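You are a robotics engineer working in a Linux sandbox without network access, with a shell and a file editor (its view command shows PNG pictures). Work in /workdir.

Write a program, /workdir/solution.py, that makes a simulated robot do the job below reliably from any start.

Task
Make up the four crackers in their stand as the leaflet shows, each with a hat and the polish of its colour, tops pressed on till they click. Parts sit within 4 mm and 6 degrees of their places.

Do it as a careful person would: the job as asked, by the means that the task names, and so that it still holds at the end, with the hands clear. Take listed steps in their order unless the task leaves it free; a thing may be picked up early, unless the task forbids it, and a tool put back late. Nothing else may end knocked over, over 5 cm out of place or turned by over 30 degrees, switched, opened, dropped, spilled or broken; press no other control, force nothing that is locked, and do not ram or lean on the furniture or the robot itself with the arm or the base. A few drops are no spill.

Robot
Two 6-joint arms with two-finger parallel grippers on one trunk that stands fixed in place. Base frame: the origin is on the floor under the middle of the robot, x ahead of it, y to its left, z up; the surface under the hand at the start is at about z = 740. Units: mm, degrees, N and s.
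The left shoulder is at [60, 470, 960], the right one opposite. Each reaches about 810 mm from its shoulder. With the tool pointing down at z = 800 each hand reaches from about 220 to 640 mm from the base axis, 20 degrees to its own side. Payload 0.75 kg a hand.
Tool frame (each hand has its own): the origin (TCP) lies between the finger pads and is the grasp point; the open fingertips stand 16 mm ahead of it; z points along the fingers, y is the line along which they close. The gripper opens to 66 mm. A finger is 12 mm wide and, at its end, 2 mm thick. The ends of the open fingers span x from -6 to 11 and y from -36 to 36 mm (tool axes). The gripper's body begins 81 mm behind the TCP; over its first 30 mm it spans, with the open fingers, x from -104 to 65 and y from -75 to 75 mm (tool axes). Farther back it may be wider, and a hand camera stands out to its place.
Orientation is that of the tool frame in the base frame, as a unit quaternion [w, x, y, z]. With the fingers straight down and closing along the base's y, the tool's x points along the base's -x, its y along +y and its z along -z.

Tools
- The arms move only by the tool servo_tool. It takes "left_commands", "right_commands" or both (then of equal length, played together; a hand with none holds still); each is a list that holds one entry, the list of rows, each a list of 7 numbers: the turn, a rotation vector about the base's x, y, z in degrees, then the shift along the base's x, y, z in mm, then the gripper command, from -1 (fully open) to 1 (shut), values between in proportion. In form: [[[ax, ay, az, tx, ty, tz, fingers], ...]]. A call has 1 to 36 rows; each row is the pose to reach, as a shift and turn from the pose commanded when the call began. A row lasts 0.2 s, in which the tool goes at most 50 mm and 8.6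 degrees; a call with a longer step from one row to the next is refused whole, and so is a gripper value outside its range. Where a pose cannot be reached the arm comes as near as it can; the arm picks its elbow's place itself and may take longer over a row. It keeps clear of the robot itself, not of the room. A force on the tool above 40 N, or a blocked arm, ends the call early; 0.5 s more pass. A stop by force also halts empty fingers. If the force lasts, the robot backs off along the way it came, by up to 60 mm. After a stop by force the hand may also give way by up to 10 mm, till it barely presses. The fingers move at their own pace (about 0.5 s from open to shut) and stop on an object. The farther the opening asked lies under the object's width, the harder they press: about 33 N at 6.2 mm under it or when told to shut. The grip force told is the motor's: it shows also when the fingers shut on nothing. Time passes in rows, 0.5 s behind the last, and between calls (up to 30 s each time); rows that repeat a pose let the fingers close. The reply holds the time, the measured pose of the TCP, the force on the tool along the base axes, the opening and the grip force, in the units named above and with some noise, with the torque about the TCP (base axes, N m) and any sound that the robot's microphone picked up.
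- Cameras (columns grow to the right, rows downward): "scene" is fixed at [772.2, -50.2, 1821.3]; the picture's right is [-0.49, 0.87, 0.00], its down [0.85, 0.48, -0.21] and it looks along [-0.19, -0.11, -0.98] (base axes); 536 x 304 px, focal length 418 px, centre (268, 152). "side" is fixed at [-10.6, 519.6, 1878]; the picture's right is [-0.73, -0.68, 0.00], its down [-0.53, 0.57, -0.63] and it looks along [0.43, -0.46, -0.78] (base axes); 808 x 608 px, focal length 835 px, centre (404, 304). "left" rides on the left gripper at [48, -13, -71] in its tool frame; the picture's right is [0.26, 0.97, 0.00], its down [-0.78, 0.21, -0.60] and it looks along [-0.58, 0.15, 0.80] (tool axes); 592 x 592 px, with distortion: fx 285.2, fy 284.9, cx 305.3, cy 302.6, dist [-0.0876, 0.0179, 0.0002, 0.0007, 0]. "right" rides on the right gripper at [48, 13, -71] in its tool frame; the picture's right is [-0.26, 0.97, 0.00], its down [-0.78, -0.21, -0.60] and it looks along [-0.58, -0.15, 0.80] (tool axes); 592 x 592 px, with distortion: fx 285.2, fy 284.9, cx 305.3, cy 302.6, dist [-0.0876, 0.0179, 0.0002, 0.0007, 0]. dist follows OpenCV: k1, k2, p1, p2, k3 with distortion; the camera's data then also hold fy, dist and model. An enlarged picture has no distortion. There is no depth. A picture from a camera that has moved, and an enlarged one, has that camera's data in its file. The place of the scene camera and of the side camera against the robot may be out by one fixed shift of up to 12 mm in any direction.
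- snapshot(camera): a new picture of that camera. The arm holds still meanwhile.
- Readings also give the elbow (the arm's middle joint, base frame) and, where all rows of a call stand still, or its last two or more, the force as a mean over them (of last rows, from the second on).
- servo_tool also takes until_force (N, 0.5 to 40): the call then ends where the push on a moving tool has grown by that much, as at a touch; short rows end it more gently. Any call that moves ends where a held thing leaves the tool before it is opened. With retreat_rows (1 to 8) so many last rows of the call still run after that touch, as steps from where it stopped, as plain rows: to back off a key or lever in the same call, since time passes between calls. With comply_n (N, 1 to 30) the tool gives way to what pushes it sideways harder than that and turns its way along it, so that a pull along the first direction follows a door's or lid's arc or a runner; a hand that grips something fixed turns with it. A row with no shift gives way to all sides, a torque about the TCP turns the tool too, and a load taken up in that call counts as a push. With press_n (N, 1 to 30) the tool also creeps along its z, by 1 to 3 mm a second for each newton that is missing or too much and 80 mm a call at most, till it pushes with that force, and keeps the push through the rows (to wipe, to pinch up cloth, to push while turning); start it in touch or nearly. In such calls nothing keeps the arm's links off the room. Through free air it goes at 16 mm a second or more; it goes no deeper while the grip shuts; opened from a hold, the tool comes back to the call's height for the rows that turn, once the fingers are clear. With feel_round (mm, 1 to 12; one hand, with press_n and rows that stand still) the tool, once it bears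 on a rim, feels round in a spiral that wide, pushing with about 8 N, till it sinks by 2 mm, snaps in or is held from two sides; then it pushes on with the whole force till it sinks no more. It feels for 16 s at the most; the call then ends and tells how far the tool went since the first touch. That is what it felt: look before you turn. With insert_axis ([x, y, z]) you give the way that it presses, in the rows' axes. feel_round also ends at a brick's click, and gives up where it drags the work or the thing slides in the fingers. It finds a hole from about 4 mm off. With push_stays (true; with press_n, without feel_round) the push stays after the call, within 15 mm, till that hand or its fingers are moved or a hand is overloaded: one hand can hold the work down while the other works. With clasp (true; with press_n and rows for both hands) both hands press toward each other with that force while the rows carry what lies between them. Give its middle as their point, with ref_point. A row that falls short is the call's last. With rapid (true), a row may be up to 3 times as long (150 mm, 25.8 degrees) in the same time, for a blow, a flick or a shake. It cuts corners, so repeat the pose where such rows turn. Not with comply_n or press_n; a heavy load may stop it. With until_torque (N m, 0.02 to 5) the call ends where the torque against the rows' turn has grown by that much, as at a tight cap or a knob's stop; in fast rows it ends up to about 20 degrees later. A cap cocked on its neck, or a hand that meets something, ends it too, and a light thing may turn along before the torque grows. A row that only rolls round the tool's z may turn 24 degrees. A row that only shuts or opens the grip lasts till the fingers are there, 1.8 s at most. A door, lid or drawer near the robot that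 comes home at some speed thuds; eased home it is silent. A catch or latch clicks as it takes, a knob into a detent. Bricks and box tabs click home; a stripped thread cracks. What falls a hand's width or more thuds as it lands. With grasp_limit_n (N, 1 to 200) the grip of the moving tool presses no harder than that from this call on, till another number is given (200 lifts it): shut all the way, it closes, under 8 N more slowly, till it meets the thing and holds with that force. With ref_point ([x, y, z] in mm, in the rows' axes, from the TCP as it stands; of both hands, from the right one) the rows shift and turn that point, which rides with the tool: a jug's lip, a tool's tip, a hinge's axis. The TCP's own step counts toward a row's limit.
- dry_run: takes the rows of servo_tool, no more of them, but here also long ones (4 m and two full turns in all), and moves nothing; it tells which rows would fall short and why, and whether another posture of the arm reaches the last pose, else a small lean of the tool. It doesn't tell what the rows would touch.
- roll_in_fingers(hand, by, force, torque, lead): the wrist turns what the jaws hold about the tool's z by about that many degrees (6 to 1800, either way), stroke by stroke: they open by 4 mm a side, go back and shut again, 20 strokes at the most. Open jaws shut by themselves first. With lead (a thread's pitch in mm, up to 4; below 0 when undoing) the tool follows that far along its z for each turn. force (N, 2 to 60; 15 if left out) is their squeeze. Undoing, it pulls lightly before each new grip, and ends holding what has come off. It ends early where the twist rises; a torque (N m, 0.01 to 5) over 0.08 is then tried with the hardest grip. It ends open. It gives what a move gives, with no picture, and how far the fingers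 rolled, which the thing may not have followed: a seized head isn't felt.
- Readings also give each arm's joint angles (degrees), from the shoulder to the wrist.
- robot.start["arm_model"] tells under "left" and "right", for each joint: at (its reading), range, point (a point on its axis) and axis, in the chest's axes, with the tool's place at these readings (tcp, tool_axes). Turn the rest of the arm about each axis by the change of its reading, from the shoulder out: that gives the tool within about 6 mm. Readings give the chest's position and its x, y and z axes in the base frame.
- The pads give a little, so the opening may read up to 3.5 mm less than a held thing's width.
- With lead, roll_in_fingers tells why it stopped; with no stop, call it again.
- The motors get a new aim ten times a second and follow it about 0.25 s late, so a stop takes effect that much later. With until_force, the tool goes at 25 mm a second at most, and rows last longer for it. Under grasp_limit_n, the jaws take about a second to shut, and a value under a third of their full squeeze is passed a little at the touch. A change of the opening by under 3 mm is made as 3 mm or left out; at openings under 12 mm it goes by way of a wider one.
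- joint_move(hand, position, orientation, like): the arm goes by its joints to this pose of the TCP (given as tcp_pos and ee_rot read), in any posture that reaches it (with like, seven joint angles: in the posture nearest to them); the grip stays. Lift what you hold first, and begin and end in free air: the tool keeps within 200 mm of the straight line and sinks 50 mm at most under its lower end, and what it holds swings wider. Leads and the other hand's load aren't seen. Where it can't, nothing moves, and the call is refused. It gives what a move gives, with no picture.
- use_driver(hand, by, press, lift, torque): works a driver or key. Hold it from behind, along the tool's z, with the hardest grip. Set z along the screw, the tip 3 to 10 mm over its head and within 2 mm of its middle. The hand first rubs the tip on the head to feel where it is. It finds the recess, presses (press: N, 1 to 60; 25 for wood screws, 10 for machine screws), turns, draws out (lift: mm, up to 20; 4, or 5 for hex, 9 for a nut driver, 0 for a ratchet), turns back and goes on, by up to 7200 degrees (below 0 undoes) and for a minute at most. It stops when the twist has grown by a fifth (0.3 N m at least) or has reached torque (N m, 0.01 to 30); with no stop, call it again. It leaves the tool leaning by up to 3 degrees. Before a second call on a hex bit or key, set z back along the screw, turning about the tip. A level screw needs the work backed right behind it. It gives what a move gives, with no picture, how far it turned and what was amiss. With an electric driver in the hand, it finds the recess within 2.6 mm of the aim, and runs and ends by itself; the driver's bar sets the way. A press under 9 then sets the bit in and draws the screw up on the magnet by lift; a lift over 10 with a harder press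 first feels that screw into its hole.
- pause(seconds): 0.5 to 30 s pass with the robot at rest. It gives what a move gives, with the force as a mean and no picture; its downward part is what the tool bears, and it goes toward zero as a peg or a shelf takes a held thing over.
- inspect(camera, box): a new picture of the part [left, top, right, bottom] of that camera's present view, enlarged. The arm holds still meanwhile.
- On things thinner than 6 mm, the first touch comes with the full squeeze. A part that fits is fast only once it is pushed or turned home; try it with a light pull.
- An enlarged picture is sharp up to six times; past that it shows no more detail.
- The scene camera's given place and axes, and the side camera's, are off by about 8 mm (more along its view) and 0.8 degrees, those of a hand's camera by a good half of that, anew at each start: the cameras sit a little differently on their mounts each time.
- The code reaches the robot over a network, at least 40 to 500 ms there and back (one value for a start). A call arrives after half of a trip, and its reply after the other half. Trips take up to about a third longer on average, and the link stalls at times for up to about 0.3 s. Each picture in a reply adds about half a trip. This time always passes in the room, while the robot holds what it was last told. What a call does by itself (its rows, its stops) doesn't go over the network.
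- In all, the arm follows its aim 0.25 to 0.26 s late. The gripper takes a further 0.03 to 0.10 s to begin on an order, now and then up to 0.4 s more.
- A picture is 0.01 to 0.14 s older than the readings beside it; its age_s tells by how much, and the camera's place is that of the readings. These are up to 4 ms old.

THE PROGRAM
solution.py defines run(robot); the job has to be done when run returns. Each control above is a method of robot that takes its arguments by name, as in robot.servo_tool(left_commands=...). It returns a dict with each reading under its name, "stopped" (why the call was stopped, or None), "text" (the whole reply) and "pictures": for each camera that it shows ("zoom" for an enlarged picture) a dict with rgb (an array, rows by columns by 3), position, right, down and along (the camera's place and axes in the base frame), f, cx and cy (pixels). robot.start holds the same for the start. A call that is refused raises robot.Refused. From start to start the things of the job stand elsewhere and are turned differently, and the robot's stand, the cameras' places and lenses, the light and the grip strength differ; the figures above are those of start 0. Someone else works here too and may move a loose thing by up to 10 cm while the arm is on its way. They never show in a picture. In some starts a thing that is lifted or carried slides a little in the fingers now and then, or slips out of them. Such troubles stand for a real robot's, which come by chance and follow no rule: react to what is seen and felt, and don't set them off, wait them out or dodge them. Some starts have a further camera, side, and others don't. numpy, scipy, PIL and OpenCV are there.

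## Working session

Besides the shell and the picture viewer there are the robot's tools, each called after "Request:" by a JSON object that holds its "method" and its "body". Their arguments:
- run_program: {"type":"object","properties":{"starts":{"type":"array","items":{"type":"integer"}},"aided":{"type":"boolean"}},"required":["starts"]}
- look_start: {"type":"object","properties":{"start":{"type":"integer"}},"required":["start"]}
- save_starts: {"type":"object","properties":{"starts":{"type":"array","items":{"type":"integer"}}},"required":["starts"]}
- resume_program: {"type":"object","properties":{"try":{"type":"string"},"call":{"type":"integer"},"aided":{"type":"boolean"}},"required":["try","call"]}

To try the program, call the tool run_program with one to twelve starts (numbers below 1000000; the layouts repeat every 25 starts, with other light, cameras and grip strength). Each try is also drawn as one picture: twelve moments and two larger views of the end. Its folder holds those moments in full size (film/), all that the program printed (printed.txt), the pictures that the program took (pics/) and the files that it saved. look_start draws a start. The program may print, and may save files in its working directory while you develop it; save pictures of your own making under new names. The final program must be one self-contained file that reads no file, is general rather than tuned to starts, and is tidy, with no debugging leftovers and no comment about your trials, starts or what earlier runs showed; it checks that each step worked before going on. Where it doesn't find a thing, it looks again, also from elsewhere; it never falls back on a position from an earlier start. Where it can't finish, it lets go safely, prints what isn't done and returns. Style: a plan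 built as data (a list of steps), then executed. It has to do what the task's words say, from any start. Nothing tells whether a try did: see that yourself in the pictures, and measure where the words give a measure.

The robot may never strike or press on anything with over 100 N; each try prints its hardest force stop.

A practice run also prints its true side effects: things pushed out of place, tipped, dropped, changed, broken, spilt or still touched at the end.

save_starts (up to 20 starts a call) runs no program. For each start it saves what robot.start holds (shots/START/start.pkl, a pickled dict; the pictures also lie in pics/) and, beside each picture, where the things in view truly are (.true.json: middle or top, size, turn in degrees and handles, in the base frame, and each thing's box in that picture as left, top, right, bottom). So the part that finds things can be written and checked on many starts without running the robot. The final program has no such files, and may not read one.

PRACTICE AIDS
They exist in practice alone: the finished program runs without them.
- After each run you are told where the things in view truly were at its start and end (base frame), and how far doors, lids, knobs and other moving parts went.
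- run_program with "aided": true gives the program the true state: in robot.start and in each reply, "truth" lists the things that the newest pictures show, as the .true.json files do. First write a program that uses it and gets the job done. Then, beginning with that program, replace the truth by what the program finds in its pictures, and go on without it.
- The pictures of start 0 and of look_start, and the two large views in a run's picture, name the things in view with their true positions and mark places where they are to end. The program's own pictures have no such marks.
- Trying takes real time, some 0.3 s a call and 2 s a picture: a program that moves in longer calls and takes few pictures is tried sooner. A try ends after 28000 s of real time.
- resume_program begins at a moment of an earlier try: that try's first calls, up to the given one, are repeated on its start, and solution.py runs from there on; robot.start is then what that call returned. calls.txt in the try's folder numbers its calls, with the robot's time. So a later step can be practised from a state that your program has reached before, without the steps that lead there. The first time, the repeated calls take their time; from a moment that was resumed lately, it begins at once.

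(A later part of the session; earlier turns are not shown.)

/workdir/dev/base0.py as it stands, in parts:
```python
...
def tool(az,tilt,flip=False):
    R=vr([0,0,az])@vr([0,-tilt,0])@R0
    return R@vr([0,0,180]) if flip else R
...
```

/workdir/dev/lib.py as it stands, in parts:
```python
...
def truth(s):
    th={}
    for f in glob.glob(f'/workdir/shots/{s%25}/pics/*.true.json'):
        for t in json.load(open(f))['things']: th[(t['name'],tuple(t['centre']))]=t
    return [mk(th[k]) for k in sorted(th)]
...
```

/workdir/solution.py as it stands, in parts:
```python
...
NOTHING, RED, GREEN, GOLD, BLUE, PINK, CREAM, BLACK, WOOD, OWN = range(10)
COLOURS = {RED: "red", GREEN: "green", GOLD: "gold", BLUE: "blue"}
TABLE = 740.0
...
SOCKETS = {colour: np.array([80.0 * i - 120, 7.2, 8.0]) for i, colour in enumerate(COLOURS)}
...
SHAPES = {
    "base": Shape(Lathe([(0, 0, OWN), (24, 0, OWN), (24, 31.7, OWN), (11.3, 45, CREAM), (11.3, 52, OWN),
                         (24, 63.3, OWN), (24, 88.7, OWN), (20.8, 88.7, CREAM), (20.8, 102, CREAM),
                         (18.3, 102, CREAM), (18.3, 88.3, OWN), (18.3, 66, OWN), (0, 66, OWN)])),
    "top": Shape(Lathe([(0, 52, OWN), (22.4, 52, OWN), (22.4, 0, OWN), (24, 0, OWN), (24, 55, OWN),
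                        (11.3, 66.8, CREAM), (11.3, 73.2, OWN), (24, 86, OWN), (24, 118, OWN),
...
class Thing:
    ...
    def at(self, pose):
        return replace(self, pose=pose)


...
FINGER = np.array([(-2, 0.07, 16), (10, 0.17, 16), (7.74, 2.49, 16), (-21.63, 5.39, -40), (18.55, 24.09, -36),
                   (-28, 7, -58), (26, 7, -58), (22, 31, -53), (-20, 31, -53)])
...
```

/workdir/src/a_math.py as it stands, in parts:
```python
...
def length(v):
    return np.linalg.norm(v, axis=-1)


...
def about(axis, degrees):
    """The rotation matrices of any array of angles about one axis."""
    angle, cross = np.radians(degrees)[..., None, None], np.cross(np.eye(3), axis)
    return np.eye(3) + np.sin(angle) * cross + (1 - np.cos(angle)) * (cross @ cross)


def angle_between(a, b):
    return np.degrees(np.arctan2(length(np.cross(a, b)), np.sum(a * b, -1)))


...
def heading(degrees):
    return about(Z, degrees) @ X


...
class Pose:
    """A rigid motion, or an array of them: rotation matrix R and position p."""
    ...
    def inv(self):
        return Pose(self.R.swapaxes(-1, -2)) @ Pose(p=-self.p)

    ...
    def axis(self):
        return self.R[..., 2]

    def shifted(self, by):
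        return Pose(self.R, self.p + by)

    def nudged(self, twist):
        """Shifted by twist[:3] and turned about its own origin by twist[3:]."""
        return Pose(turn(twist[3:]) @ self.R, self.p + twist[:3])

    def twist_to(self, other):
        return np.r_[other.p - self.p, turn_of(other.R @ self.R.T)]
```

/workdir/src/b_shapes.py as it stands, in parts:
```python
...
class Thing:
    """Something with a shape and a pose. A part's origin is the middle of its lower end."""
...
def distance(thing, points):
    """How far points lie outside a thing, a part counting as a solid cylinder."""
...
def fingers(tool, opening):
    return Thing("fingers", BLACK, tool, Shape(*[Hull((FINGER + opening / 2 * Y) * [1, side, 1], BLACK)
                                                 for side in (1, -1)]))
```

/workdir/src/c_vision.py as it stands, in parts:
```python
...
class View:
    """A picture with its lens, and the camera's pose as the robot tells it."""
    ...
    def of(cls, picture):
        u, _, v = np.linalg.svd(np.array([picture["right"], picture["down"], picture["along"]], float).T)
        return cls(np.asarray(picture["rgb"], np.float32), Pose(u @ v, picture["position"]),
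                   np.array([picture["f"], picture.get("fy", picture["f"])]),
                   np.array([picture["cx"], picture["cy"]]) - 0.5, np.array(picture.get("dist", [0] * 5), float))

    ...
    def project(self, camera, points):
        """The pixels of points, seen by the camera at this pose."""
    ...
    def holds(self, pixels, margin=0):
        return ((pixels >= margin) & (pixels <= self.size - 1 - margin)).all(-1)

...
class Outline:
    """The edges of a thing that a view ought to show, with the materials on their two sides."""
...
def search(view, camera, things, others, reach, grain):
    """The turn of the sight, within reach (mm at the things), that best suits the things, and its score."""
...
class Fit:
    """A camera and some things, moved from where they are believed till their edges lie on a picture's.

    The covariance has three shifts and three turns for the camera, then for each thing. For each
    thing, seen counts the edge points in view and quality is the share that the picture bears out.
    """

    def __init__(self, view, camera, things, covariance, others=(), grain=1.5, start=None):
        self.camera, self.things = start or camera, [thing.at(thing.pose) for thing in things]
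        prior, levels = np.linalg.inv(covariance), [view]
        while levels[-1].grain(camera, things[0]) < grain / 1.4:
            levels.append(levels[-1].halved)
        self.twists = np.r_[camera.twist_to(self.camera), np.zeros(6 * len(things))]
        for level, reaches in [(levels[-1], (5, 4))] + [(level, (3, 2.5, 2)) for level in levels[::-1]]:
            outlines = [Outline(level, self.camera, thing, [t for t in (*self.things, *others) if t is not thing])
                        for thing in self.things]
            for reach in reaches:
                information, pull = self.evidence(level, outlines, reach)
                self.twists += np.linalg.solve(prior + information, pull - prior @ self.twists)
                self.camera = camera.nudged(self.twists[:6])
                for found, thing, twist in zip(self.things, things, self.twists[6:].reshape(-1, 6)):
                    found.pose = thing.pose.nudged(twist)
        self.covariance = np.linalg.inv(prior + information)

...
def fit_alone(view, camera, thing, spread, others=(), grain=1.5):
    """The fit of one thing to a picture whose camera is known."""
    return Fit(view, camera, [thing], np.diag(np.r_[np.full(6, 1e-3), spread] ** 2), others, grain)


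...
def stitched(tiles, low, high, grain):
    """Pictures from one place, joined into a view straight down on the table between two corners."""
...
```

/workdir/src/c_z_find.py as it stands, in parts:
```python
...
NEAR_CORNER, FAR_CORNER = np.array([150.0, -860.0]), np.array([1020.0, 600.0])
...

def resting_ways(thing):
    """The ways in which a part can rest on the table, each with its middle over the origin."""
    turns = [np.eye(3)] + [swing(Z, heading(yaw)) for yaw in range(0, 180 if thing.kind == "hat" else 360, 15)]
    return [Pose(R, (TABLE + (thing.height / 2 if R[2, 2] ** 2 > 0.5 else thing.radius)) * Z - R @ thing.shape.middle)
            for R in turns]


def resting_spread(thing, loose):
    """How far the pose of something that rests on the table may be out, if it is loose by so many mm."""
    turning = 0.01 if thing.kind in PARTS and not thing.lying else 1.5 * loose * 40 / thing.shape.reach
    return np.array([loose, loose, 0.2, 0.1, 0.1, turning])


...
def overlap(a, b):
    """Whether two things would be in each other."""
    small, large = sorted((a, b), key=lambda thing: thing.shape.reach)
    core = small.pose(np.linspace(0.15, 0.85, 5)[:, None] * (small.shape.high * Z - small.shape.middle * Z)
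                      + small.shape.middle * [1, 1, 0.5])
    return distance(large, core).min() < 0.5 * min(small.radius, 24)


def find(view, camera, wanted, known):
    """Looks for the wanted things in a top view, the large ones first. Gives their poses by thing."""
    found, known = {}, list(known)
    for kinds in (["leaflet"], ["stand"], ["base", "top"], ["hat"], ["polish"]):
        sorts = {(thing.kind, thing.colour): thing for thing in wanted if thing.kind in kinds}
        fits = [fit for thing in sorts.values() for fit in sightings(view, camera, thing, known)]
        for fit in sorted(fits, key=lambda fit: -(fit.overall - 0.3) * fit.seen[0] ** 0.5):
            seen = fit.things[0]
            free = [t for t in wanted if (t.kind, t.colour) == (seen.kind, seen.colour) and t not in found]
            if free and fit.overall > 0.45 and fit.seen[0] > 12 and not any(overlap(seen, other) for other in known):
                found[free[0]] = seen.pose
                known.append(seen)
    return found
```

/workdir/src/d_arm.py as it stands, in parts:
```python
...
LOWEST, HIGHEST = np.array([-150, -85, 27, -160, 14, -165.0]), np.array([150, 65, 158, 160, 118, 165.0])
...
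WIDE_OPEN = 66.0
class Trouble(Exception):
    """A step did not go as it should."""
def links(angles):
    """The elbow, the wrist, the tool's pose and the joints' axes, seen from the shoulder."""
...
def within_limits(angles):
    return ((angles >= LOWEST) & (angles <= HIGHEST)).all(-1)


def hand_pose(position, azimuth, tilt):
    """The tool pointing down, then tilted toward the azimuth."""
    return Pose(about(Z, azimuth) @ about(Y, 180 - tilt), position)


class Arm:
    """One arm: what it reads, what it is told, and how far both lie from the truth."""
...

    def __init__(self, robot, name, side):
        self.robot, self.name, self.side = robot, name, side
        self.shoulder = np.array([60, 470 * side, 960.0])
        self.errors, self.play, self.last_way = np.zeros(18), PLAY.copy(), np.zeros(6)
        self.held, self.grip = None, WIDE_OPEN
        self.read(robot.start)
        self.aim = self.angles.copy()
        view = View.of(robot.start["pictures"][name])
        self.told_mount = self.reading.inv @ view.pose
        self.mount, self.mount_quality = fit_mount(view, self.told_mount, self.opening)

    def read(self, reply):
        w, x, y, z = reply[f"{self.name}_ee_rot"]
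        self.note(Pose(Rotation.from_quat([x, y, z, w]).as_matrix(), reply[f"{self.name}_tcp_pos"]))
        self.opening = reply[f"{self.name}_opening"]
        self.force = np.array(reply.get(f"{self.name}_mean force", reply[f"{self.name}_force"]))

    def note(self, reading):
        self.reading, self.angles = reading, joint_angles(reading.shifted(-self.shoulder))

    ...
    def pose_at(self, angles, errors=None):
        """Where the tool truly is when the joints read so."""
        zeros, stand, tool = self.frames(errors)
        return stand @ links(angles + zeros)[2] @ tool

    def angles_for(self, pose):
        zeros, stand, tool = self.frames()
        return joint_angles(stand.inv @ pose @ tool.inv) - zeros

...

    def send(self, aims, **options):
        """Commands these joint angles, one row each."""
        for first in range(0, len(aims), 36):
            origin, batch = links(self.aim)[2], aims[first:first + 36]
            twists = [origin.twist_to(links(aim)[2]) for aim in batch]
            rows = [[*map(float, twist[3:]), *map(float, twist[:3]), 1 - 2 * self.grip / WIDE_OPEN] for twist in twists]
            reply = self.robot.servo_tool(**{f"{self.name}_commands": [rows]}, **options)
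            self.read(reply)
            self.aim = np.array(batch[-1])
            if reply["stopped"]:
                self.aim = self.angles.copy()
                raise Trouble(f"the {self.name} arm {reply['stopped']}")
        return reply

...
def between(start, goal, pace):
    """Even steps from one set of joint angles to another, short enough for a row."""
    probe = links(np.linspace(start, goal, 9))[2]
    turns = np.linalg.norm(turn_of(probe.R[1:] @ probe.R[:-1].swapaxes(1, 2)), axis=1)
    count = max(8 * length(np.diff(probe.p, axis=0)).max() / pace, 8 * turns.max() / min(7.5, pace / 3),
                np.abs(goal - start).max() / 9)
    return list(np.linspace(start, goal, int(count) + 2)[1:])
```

```bash
cd /workdir
python - <<'E'
s=open('/workdir/src/c_vision.py').read()
s=s.replace('''    thing, seen counts the edge points in view and quality is the share that the picture bears out.
    """

    def __init__(self, view, camera, things, covariance, others=(), grain=1.5, start=None):''','''    thing, seen counts the edge points in view and quality is the share that the picture bears out.
    Others and riders only hide things; the riders move with the camera.
    """

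    def __init__(self, view, camera, things, covariance, others=(), grain=1.5, start=None, riders=()):''')
s=s.replace('''            outlines = [Outline(level, self.camera, thing, [t for t in (*self.things, *others) if t is not thing])
                        for thing in self.things]
''','''            scene = [*self.things, *others, *[rider.at(self.camera @ camera.inv @ rider.pose) for rider in riders]]
            outlines = [Outline(level, self.camera, thing, [t for t in scene if t is not thing]) for thing in self.things]
''')
open('/workdir/src/c_vision.py','w').write(s)
s=open('/workdir/src/c_z_find.py').read()
s=s.replace('''            if free and fit.overall > 0.45 and fit.seen[0] > 12 and not any(overlap(seen, other) for other in known):
''','''            if (free and fit.overall > 0.45 and fit.seen[0] > 20 and in_reach(seen.middle)
                    and not any(overlap(seen, other) for other in known if other.kind in SHAPES)):
''')
s=s.replace('''def resting_ways''','''def in_reach(point):
    return (point[:2] > NEAR_CORNER + 30).all() and (point[:2] < FAR_CORNER - 80).all()


def resting_ways''')
open('/workdir/src/c_z_find.py','w').write(s)
s=open('/workdir/src/d_arm.py').read()
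s=s.replace('''    def __init__(self, robot, name, side):''','''    # What these errors leave unexplained between one posture and another, put down to the tool's pose.
    WOBBLE = np.array([0.0] * 12 + [0.6, 0.6, 0.6, 0.15, 0.15, 0.15])

    def __init__(self, robot, name, side):''')
s=s.replace('''        self.held, self.grip = None, WIDE_OPEN
        self.read(robot.start)
        self.aim = self.angles.copy()
''','''        self.held, self.grasp, self.grip = None, None, WIDE_OPEN
        self.parked = np.array([50.0 * side, -45, 120, 0, 65, 0])
        self.read(robot.start)
        self.aim, self.looked_from = self.angles, self.angles
''')
s=s.replace('''    def send(self''','''    def camera(self, errors=None):
        return self.pose_at(self.angles, errors) @ self.mount

    def nudge(self, change):
        self.errors = self.errors + change

    def riders(self):
        """The fingers and what they hold, where they are now."""
        return [fingers(self.pose, self.opening)] + ([self.held.at(self.pose @ self.grasp)] if self.held else [])

    def send(self''')
open('/workdir/src/d_arm.py','w').write(s)
E
cat > src/e_world.py <<'E'


# ---------------------------------------------------------------------------- what is believed


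class SceneCamera:
    """The fixed camera over the table, used through enlarged pictures joined into one top view."""

    SPREAD, GRAIN = np.array([7, 7, 9, 0.7, 0.7, 0.5]), 1.3

    def __init__(self, robot):
        self.robot, self.whole = robot, View.of(robot.start["pictures"]["scene"])
        self.errors, self.told = np.zeros(6), None

    def camera(self, errors=None):
        return self.told.nudged(self.errors if errors is None else errors)

    def nudge(self, change):
        self.errors = self.errors + change

    def top_view(self):
        whole = self.whole
        zoom = np.clip((whole.pose.p[2] - TABLE) / whole.focal[0] / self.GRAIN, 1.5, 6)
        size = (whole.size / zoom).astype(int)
        starts = [np.linspace(0, full - part, int(np.ceil(full / (part - 3)))) for full, part in zip(whole.size, size)]
        table = np.stack(np.meshgrid(*np.linspace(NEAR_CORNER + 70, FAR_CORNER - 170, 40).T, [TABLE]), -1)
        pixels = whole.project(whole.pose, table.reshape(-1, 3))
        tiles = [View.of(self.robot.inspect(camera="scene", box=[*map(int, (*corner, *(corner + size)))])["pictures"]["zoom"])
                 for corner in np.array(list(itertools.product(*starts)), int)
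                 if ((pixels > corner + 2) & (pixels < corner + size - 2)).all(1).any()]
        view = stitched(tiles, NEAR_CORNER, FAR_CORNER, self.GRAIN)
        self.told = view.pose
        return view


class World:
    """The things on the table and the errors of the arms and the camera, as one Kalman filter."""

    def __init__(self, robot):
        self.robot, self.scene = robot, SceneCamera(robot)
        self.arms = [Arm(robot, "left", 1), Arm(robot, "right", -1)]
        self.stand = Thing("stand", WOOD, Pose())
        self.things = [Thing("leaflet", CREAM, Pose()), self.stand]
        self.things += [Thing(kind, PINK if kind == "hat" else colour, Pose()) for kind in PARTS for colour in COLOURS]
        self.known, self.rows, spreads = [], {}, []
        for item in (*self.arms, self.scene, *self.things):
            spread = getattr(item, "SPREAD", np.ones(6))
            self.rows[item] = np.arange(len(spread)) + len(spreads)
            spreads.extend(spread)
        self.covariance = np.diag(np.square(spreads))

    @property
    def lost(self):
        return [thing for thing in self.things if thing not in self.known and all(thing is not arm.held for arm in self.arms)]

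    def loosen(self, item, spread):
        self.covariance[self.rows[item], self.rows[item]] += np.square(spread)

    def put(self, thing, pose, spread):
        """Believes the thing to be at this pose, whatever was believed of it before."""
        thing.pose, self.known = pose, [other for other in self.known if other is not thing] + [thing]
        self.covariance[self.rows[thing]] = self.covariance[:, self.rows[thing]] = 0
        self.loosen(thing, spread)

    def forget(self, *things):
        self.known = [thing for thing in self.known if thing not in things]

    def absorb(self, source, view, things, riders=()):
        """Corrects the beliefs by a picture. Gives how well it shows each thing that is in full view."""
        camera, count = source.camera(), len(source.errors)
        reads = np.zeros((6 + 6 * len(things), len(self.covariance)))
        reads[:6, self.rows[source]] = np.transpose([camera.twist_to(source.camera(source.errors + 0.01 * e)) / 0.01
                                                     for e in np.eye(count)])
        reads[6:, np.concatenate([self.rows[thing] for thing in things])] = np.eye(6 * len(things))
        prior = reads @ self.covariance @ reads.T
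        others, spread = [thing for thing in self.known if thing not in things], np.sqrt(np.diag(prior))
        doubt = length(spread[:3]) + np.radians(length(spread[3:6])) * length(things[0].middle - camera.p)
        start = camera
        if doubt > 5 and source is not self.scene:
            sight, _ = search(view, camera, things, [*others, *riders], min(2.5 * doubt, 70), 3)
            start = Fit(view, camera, things, prior, others, 5, Pose(sight.T @ camera.R, camera.p), riders).camera
        fit = Fit(view, camera, things, prior, others, 2, start, riders)
        verdict = {thing: quality for thing, quality, seen in zip(things, fit.quality, fit.seen) if seen >= 30}
        agreeing = [thing for thing in things if verdict.get(thing, 1) > MISSING]
        if not any(thing in verdict for thing in agreeing):
            return verdict
        if len(agreeing) < len(things):
            return verdict | self.absorb(source, view, agreeing, riders)
        gain = self.covariance @ reads.T @ np.linalg.inv(prior)
        self.covariance -= gain @ (prior - fit.covariance) @ gain.T
        self.covariance = (self.covariance + self.covariance.T) / 2
        for item, rows in self.rows.items():
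            item.nudge(gain[rows] @ fit.twists)
        return verdict

    def seek(self, source, view, top_view, riders=()):
        """Looks for the lost things in a top view made from this view. Gives those found."""
        camera = source.camera() @ view.pose.inv @ top_view.pose
        found = find(top_view, camera, self.lost, [*self.known, *riders])
        for thing, pose in found.items():
            self.put(thing, pose, resting_spread(thing.at(pose), 30))
        return list(found)

    def survey(self):
        """With the scene camera: forgets what has left its place, and looks for all that is lost."""
        view = self.scene.top_view()
        for thing in self.known:
            fit = fit_alone(view, self.scene.camera(), thing, resting_spread(thing, 3), [t for t in self.known if t is not thing])
            if fit.seen[0] >= 30 and fit.overall < 0.2:
                self.forget(thing)
        if self.seek(self.scene, view, view):
            self.absorb(self.scene, view, self.known)

    def look(self, arm, focus=(), seeking=False):
        """Takes a picture with the hand's camera and corrects the beliefs. Gives how well it shows each thing."""
        view = View.of(self.robot.snapshot(camera=arm.name)["pictures"][arm.name])
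        arm.note(view.pose @ arm.told_mount.inv)
        self.loosen(arm, Arm.WOBBLE * min(1, 0.3 + np.abs(arm.angles - arm.looked_from).max() / 20))
        arm.looked_from = arm.angles
        verdict = {arm.held: self.refit_held(arm, view)} if arm.held else {}
        verdict |= self.absorb_nearest(arm, view, focus)
        if seeking and self.lost:
            level = stitched([View(view.image, arm.camera(), view.focal, view.centre, view.distortion)],
                             NEAR_CORNER, FAR_CORNER, SceneCamera.GRAIN)
            found = find(level, level.pose, self.lost, [*self.known, *arm.riders()])
            for thing, pose in found.items():
                self.put(thing, pose, resting_spread(thing.at(pose), 5))
            verdict |= self.absorb_nearest(arm, view, list(found)) if found else {}
        return verdict

    def absorb_nearest(self, arm, view, focus):
        camera = arm.camera()
        shown = [thing for thing in self.known if thing.kind != "leaflet" and thing not in focus
                 and camera.inv(thing.middle)[2] > 20 and length(thing.middle - camera.p) < 600
                 and view.holds(view.project(camera, thing.middle), -60 if thing is self.stand else 0)]
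        things = [*focus, *sorted(shown, key=lambda thing: length(thing.middle - camera.p) - thing.shape.reach)][:9]
        for thing in things:
            self.loosen(thing, resting_spread(thing, 0.2) * [1, 1, 0.1, 0.1, 0.1, 1])
        return self.absorb(arm, view, things, arm.riders()) if things else {}

    def refit_held(self, arm, view):
        """Finds how the held part lies in the fingers. Gives how well the picture shows it there."""
        around = [fingers(Pose(), arm.opening), *[thing.at(arm.pose.inv @ thing.pose) for thing in self.known]]
        bite = Pose(p=[3, 0, 8])
        best = None
        for slide, pivot in [(0, 0), *itertools.product((0, -8, 8), (0, -12, 12, -25, 25))]:
            guess = bite @ Pose(about(Y, pivot)) @ bite.inv @ arm.grasp @ Pose(p=slide * Z)
            fit = fit_alone(view, arm.mount, arm.held.at(guess), [4, 2, 4, 3, 6, 3], around)
            best = max(fit, best or fit, key=lambda fit: fit.overall)
            if best.overall > 0.6:
                break
        if best.overall > MISSING:
            arm.grasp = best.things[0].pose
        return best.overall
E
sed -i 's/^class SceneCamera:/MISSING = 0.3  # a thing with a smaller share of its edges in the picture is not where it was believed\n\n\nclass SceneCamera:/' src/e_world.py
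python - <<'E'
s=open('/workdir/src/e_world.py').read()
s=s.replace("what is believed\n\n\nMISSING","what is believed\n\nMISSING")
a=s.index("    def seek(self"); b=s.index("    def survey(")
s=s[:a]+'''    def seek(self, view, camera, riders=()):
        """Looks for the lost things in a top view. Gives those that it finds."""
        found = find(view, camera, self.lost, [*self.known, *riders])
        for thing, pose in found.items():
            self.put(thing, pose, resting_spread(thing.at(pose), 5 if riders else 30))
        return list(found)

'''+s[b:]
s=s.replace("if self.seek(self.scene, view, view):","if self.seek(view, self.scene.camera()):")
s=s.replace('''            found = find(level, level.pose, self.lost, [*self.known, *arm.riders()])
            for thing, pose in found.items():
                self.put(thing, pose, resting_spread(thing.at(pose), 5))
            verdict |= self.absorb_nearest(arm, view, list(found)) if found else {}
''','''            found = [thing for thing in self.seek(level, level.pose, arm.riders()) if thing.kind != "leaflet"]
            verdict |= self.absorb_nearest(arm, view, found) if found else {}
''')
open('/workdir/src/e_world.py','w').write(s)
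E
cat > src/f_plan.py <<'E'


# ------------------------------------------------------------------------------------ planning


@dataclass(frozen=True)
class Handling:
    """How a kind of part is held, and how it goes into its host. Heights in the host count from its origin."""

    bites: tuple  # heights on the part at which it may be gripped
    width: float  # its width there
    squeeze: float
    host: str
    seat: float  # where its lower end comes to rest in the host
    mouth: float  # where it enters the host
    clear: float  # what it has to pass over on its way there
    drop: float  # how far over its seat it is let go, so that the fingers stay off the host


HANDLING = {"base": Handling((77,), 48, 12, "stand", 0, 26, 26, 0),
            "hat": Handling((41,), 32, 8, "base", 66, 102, 102, 9),
            "polish": Handling((58,), 14, 12, "hat", 0, 48, 48, 4),
            "top": Handling((36, 102), 48, 14, "base", 88.7, 102, 132, 0)}
BITE = np.array([3.0, 0, 8])  # the point between the pads that goes on a part's axis
BACK_OFF, LIFT, HOVER = 55.0, 35.0, 14.0


def packed(low, high, radius=11.0):
    """Spheres that cover the faces of a box."""
    axes = [np.linspace(a + 0.7 * radius, b - 0.7 * radius, int((b - a) / (1.9 * radius)) + 1) for a, b in zip(low, high)]
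    return [(*point, radius) for point in itertools.product(*axes) if any(v in (a[0], a[-1]) for v, a in zip(point, axes))]


HAND_BODY = np.array(packed((-20, -76, -104), (20, 76, -75)) + packed((-115, -27, -142), (-58, 27, -92))
                     + packed((-42, -26, -140), (22, 26, -100)) + [(0, 0, z, 34) for z in (-150, -175, -200)])
CAMERA_BODY = np.array([(52, -13, -82, 17), (38, -10, -92, 13), (24, -6, -100, 13)])
FINGER_SKIN = np.vstack([np.linspace(FINGER[i], FINGER[j], 6) for i, j in ((0, 3), (2, 4), (1, 6), (2, 8))]
                        + [FINGER[5:], FINGER[[5, 6, 7]] / 2 + FINGER[[8, 7, 8]] / 2])


def part_spheres(thing):
    """Small spheres on a part's skin, in its own frame."""
    heights = np.linspace(4, thing.height - 4, int(thing.height / 16) + 2)
    return np.array([(*(heading(a) * (thing.radius - 4) + h * Z), 4.5) for a in range(0, 360, 30) for h in heights])


def gaps(centres, radii, things, table=True):
    """For each row of spheres, how near it comes to the table and the things (40 at the most)."""
    gap = np.minimum((centres[..., 2] - radii).min(1) - TABLE if table else np.full(len(centres), 40.0), 40)
    for thing in things:
        near = np.nonzero(((centres - thing.middle) ** 2).sum(-1) < (thing.shape.reach + 25 + radii) ** 2)
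        np.minimum.at(gap, near[0], distance(thing, centres[near]) - radii[near[1]])
    return gap


def clearance(arm, angles, opening, things, touchable=(), load=None):
    """How near the arm comes to anything at each set of angles.

    The fingers and the load, a part given in the tool's frame, may touch the touchable things.
    """
    tool, (elbow, wrist, _, _) = arm.pose_at(angles), links(angles + arm.errors[:6])
    body = np.vstack([HAND_BODY, CAMERA_BODY * [1, arm.side, 1, 1]])
    forearm = arm.shoulder + wrist[:, None] + (elbow - wrist)[:, None] * np.linspace(0.1, 0.8, 6)[:, None]
    gap = gaps(np.hstack([tool(body[:, :3]), forearm]), np.r_[body[:, 3], np.full(6, 42)], things)
    skin = np.vstack([(FINGER_SKIN + opening / 2 * Y) * [1, side, 1] for side in (1, -1)])
    others = [thing for thing in things if thing not in touchable]
    gap = np.minimum(gap, gaps(tool(skin), np.zeros(len(skin)), others))
    if load:
        spheres = part_spheres(load)
        gap = np.minimum(gap, gaps(tool(load.pose(spheres[:, :3])), spheres[:, 3], others))
    return gap


def route(arm, goal, things):
    """A path of joint angles to the goal that keeps clear of the things, going up and in where it has to."""
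    load = arm.held and arm.held.at(arm.grasp)

    def room(a, b):
        return clearance(arm, np.array([a, *between(a, b, 14)]), arm.grip, things, load=load)

    def detours(end):
        need = min(room(end, end).min() - 2, 16)
        vias = [np.clip(end + [0, -lift - 0.9 * fold, fold, 0, 0, 0], LOWEST - 10, HIGHEST + 5)
                for lift in (0, 5, 12, 22, 35) for fold in (0, 10, 25)]
        return [via for via in vias if (gap := room(end, via)).min() >= need and gap[-1] >= 22]

    def effort(path):
        return sum(np.abs((b - a) * [1, 1.5, 1, 0.3, 0.3, 0.2]).max() for a, b in zip([arm.angles, *path], path))

    for path in sorted(([a, b, goal] for a, b in itertools.product(detours(arm.angles), detours(goal))), key=effort):
        if room(*path[:2]).min() >= 22:
            return [b for a, b in zip([arm.angles, *path], path) if np.abs(b - a).max() > 0.01]
    raise Trouble(f"the {arm.name} arm has no free way")


def grasps(kind):
    """The ways to hold a part, as its pose in the tool's frame, and what speaks against each."""
    ways = list(itertools.product(HANDLING[kind].bites, (0, 15, 30, 40, 48, 55, 62, 69, 76, 90, 105, 120, 135, 150), (0, 180)))
    ways = [way for way in ways if kind != "top" or way[0] > 60 or way[1] >= 40]
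    bite, tilt, flip = np.array(ways, float).T
    poses = (hand_pose(np.outer(bite, Z), 0, tilt) @ Pose(about(Z, flip)) @ Pose(p=-BITE)).inv
    return poses, 0.8 * (flip > 0) + 0.6 * (bite > 100) + (tilt / 90) ** 2


def wide_enough(kind):
    return min(HANDLING[kind].width + 18, WIDE_OPEN)


@dataclass
class Station:
    """A pose at which a part is taken up or put down, with what is around it there."""

    pose: Pose
    around: list
    hosts: tuple = ()
    rise: float = LIFT  # how far straight up it has to go from there

    def rate(self, arm, thing, grasp):
        """For each grasp: what speaks against using it here, and the tool's pose at the best spin about the part."""
        spins = Pose(about(Z, np.arange(0, 360, 7.5)))
        tools = self.pose @ spins[None] @ grasp.inv[:, None]
        stops = np.stack([arm.angles_for(tools.shifted(shift)) for shift in (0, -BACK_OFF * tools.axis, self.rise * Z)], 2)
        able = within_limits(stops).all(2) & (np.ptp(stops, axis=2).max(2) < 50) & (tools.axis[..., 2] < -0.1)
        strain = np.maximum((LOWEST + [0, 0, 20, 60, 18, 20] - stops) / [9, 9, 20, 60, 14, 20], 0) ** 2
        strain += np.maximum((stops - HIGHEST + [0, 0, 25, 60, 15, 20]) / [9, 9, 20, 60, 15, 20], 0) ** 2
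        cost, here = np.full(able.shape, np.inf), thing.at(self.pose)
        if able.any():
            gap = clearance(arm, stops[able].reshape(-1, 6), wide_enough(thing.kind), [*self.around, here], [here, *self.hosts])
            gap = gap.reshape(-1, 3).min(1)
            cost[able] = np.where(gap > 2, strain[able].sum(2).max(1) + (np.maximum(16 - gap, 0) / 7) ** 2, np.inf)
        best = cost.argmin(1)
        return cost.min(1), tools[np.arange(len(best)), best]


@dataclass
class Carry:
    """One arm takes a part from one station to another; pick and place are the tool's poses."""

    arm: Arm
    grasp: Pose
    pick: Pose
    place: Pose
    goal: Station
    cost: float


class Planner:
    """Finds the carries that take one part to its goal, by way of free places on the table if need be."""

    RELAY = 4.0

    def __init__(self, arms, thing, around):
        self.arms, self.thing, self.around = arms, thing, around
        self.grasps, self.costs = grasps(thing.kind)
        self.ratings = {}

    def rated(self, station):
        if id(station) not in self.ratings:
            self.ratings[id(station)] = station, [station.rate(arm, self.thing, self.grasps) for arm in self.arms]
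        return self.ratings[id(station)][1]

    def carry(self, source, goal):
        options = []
        for arm, (at_source, picks), (at_goal, places) in zip(self.arms, self.rated(source), self.rated(goal)):
            costs = at_source + at_goal + self.costs
            k = costs.argmin()
            options.append(Carry(arm, self.grasps[k], picks[k], places[k], goal, costs[k]))
        return min(options, key=lambda carry: carry.cost)

    def free_places(self, count, lying=False):
        """Stations on the table, the roomy ones and those within easy reach first."""
        grid = np.stack(np.meshgrid(np.arange(290.0, 620, 15), np.arange(-600.0, 400, 15), [TABLE + 20]), -1).reshape(-1, 3)
        room = np.min([distance(thing, grid) for thing in self.around], 0) - (self.thing.height / 2 if lying else self.thing.radius)
        far = np.array([length(grid - arm.shoulder) for arm in self.arms])
        merit = np.minimum(room, 70) - np.maximum(far.max(0) - 650, 0) / 8 - np.maximum(far.min(0) - 600, 0) / 3
        points = []
        for k in np.argsort(-merit):
            if room[k] > 18 and len(points) < count and all(length(grid[k] - point) > 70 for point in points):
                points.append(grid[k])
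        ways = resting_ways(self.thing)
        return [Station(way.shifted(point * [1, 1, 0]), self.around) for point in points for way in (ways[1::4] if lying else ways[:1])]

    def plan(self, goal):
        """The cheapest chain of carries, as (cost, carries)."""
        source, relays = Station(self.thing.pose, self.around), []

        def chain(*stations):
            carries = [self.carry(a, b) for a, b in zip(stations, stations[1:])]
            return sum(carry.cost + self.RELAY for carry in carries) - self.RELAY, carries

        best = chain(source, goal)
        if not all(np.isfinite([cost.min() for cost, _ in self.rated(end)]).any() for end in (source, goal)):
            return best
        for lying, bearable in ((False, 6), (True, 14))[:1 + self.thing.lying]:
            for relay in self.free_places(3 if lying else 10, lying):
                if best[0] > bearable + 0.3 * len(relays):
                    relays.append(relay)
                    best = min(best, chain(source, relay, goal), key=lambda option: option[0])
        if best[0] > 20:
            best = min(best, *[chain(source, a, b, goal) for a, b in itertools.permutations(relays, 2)], key=lambda option: option[0])
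        return best
E
cat >> dev/lib.py <<'E'
class FakeRobot:
    def __init__(s,n): s.start=start(n)
def layout(s):
    ex=pickle.load(open('/workdir/dev/extra0.pkl','rb'))|pickle.load(open('/workdir/dev/extra13.pkl','rb')); ex[17,'leaflet']=(np.eye(3),np.array([750,-60,740.]))
    return truth(s)+[Thing('top',BLUE,Pose(*ex[s%25,'top'])),Thing('leaflet',CREAM,Pose(*ex[s%25,'leaflet']))]
E
cat > dev/plan1.py <<'E'
exec(open('/workdir/dev/lib.py').read())
r=FakeRobot(0); arms=[Arm(r,'left',1),Arm(r,'right',-1)]
def tiltof(c): return int(round(angle_between(c.grasp.axis,-Z)))
for s in map(int,sys.argv[1:]):
    T=layout(s); stand=[t for t in T if t.kind=='stand'][0]; t0=time.time(); out=[]
    order=sorted(COLOURS,key=lambda c:-min(length(stand.pose(SOCKETS[c])-a.shoulder) for a in arms)); done={}
    for kind in PARTS:
        H=HANDLING[kind]
        for c in order:
            host=stand.pose@Pose(p=SOCKETS[c]) if kind=='base' else done[H.host,c].pose
            seat=host@Pose(p=H.seat*Z)
            cand=[t for t in T if t.kind==kind and (t.colour==c or kind=='hat') and t not in done.values()]
            t=min(cand,key=lambda t:length(t.middle-seat.p)); around=[x for x in T if x is not t]
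            hosts=[stand]+[v for (k,cc),v in done.items() if cc==c]
            cost,cs=Planner(arms,t,around).plan(Station(seat.shifted(H.drop*Z),around,hosts,H.clear-H.seat-H.drop+HOVER))
            out.append(f"{kind[0]}{COLOURS[c][:2]}:{cost:.0f}"+''.join(f"{x.arm.name[0].upper()}{tiltof(x)}{'f' if x.grasp.axis[0]>0.01 else ''}" for x in cs if np.isfinite(cost)))
            t.pose=seat; done[kind,c]=t
    print(s,'%.0fs'%(time.time()-t0),' '.join(out),flush=True)
E
python dev/plan1.py 0 1
```

```text
0 7s bgo:0R48 bbl:0L55 bgr:4L30R40 bre:0R30 hgo:0R48 hbl:0L48 hgr:0R40 hre:0R30 pgo:0R48 pbl:4R15L55 pgr:0R40 pre:4L0R30 tgo:2L76 tbl:5R55L55 tgr:1R76 tre:6L90R76
1 4s bre:0R30 bgr:1R62 bgo:0R15 bbl:2R62 hre:0R30 hgr:0R30 hgo:0R15 hbl:0R30 pre:0R30 pgr:0R30 pgo:0R15 pbl:0R0 tre:2L55 tgr:1R48 tgo:5L62R48 tbl:inf
```

```bash
cd /workdir; ls; ls src dev; wc -l src/*.py
```

```text
__pycache__
dev
pics
runs
shots
solution.py
src
start0
dev:
base0.py
build.sh
cols.py
ctl1.py
dims.py
dims2.py
extra0.pkl
extra13.pkl
find1.py
find2.py
fing.py
g1.png
g2.png
hy.py
kin.pkl
kin1.py
kin2.py
leaf.py
lib.py
m.py
m1.png
m2.png
m3.png
mont.py
plan1.py
plot.py
ramp2.py
survey.py
survey.txt
vis0.py
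x_ctl.py
x_ramp.py

src:
a_math.py
b_shapes.py
c_vision.py
c_z_find.py
d_arm.py
e_world.py
f_plan.py
   88 src/a_math.py
  194 src/b_shapes.py
  258 src/c_vision.py
   98 src/c_z_find.py
  157 src/d_arm.py
  153 src/e_world.py
  201 src/f_plan.py
 1149 total
```

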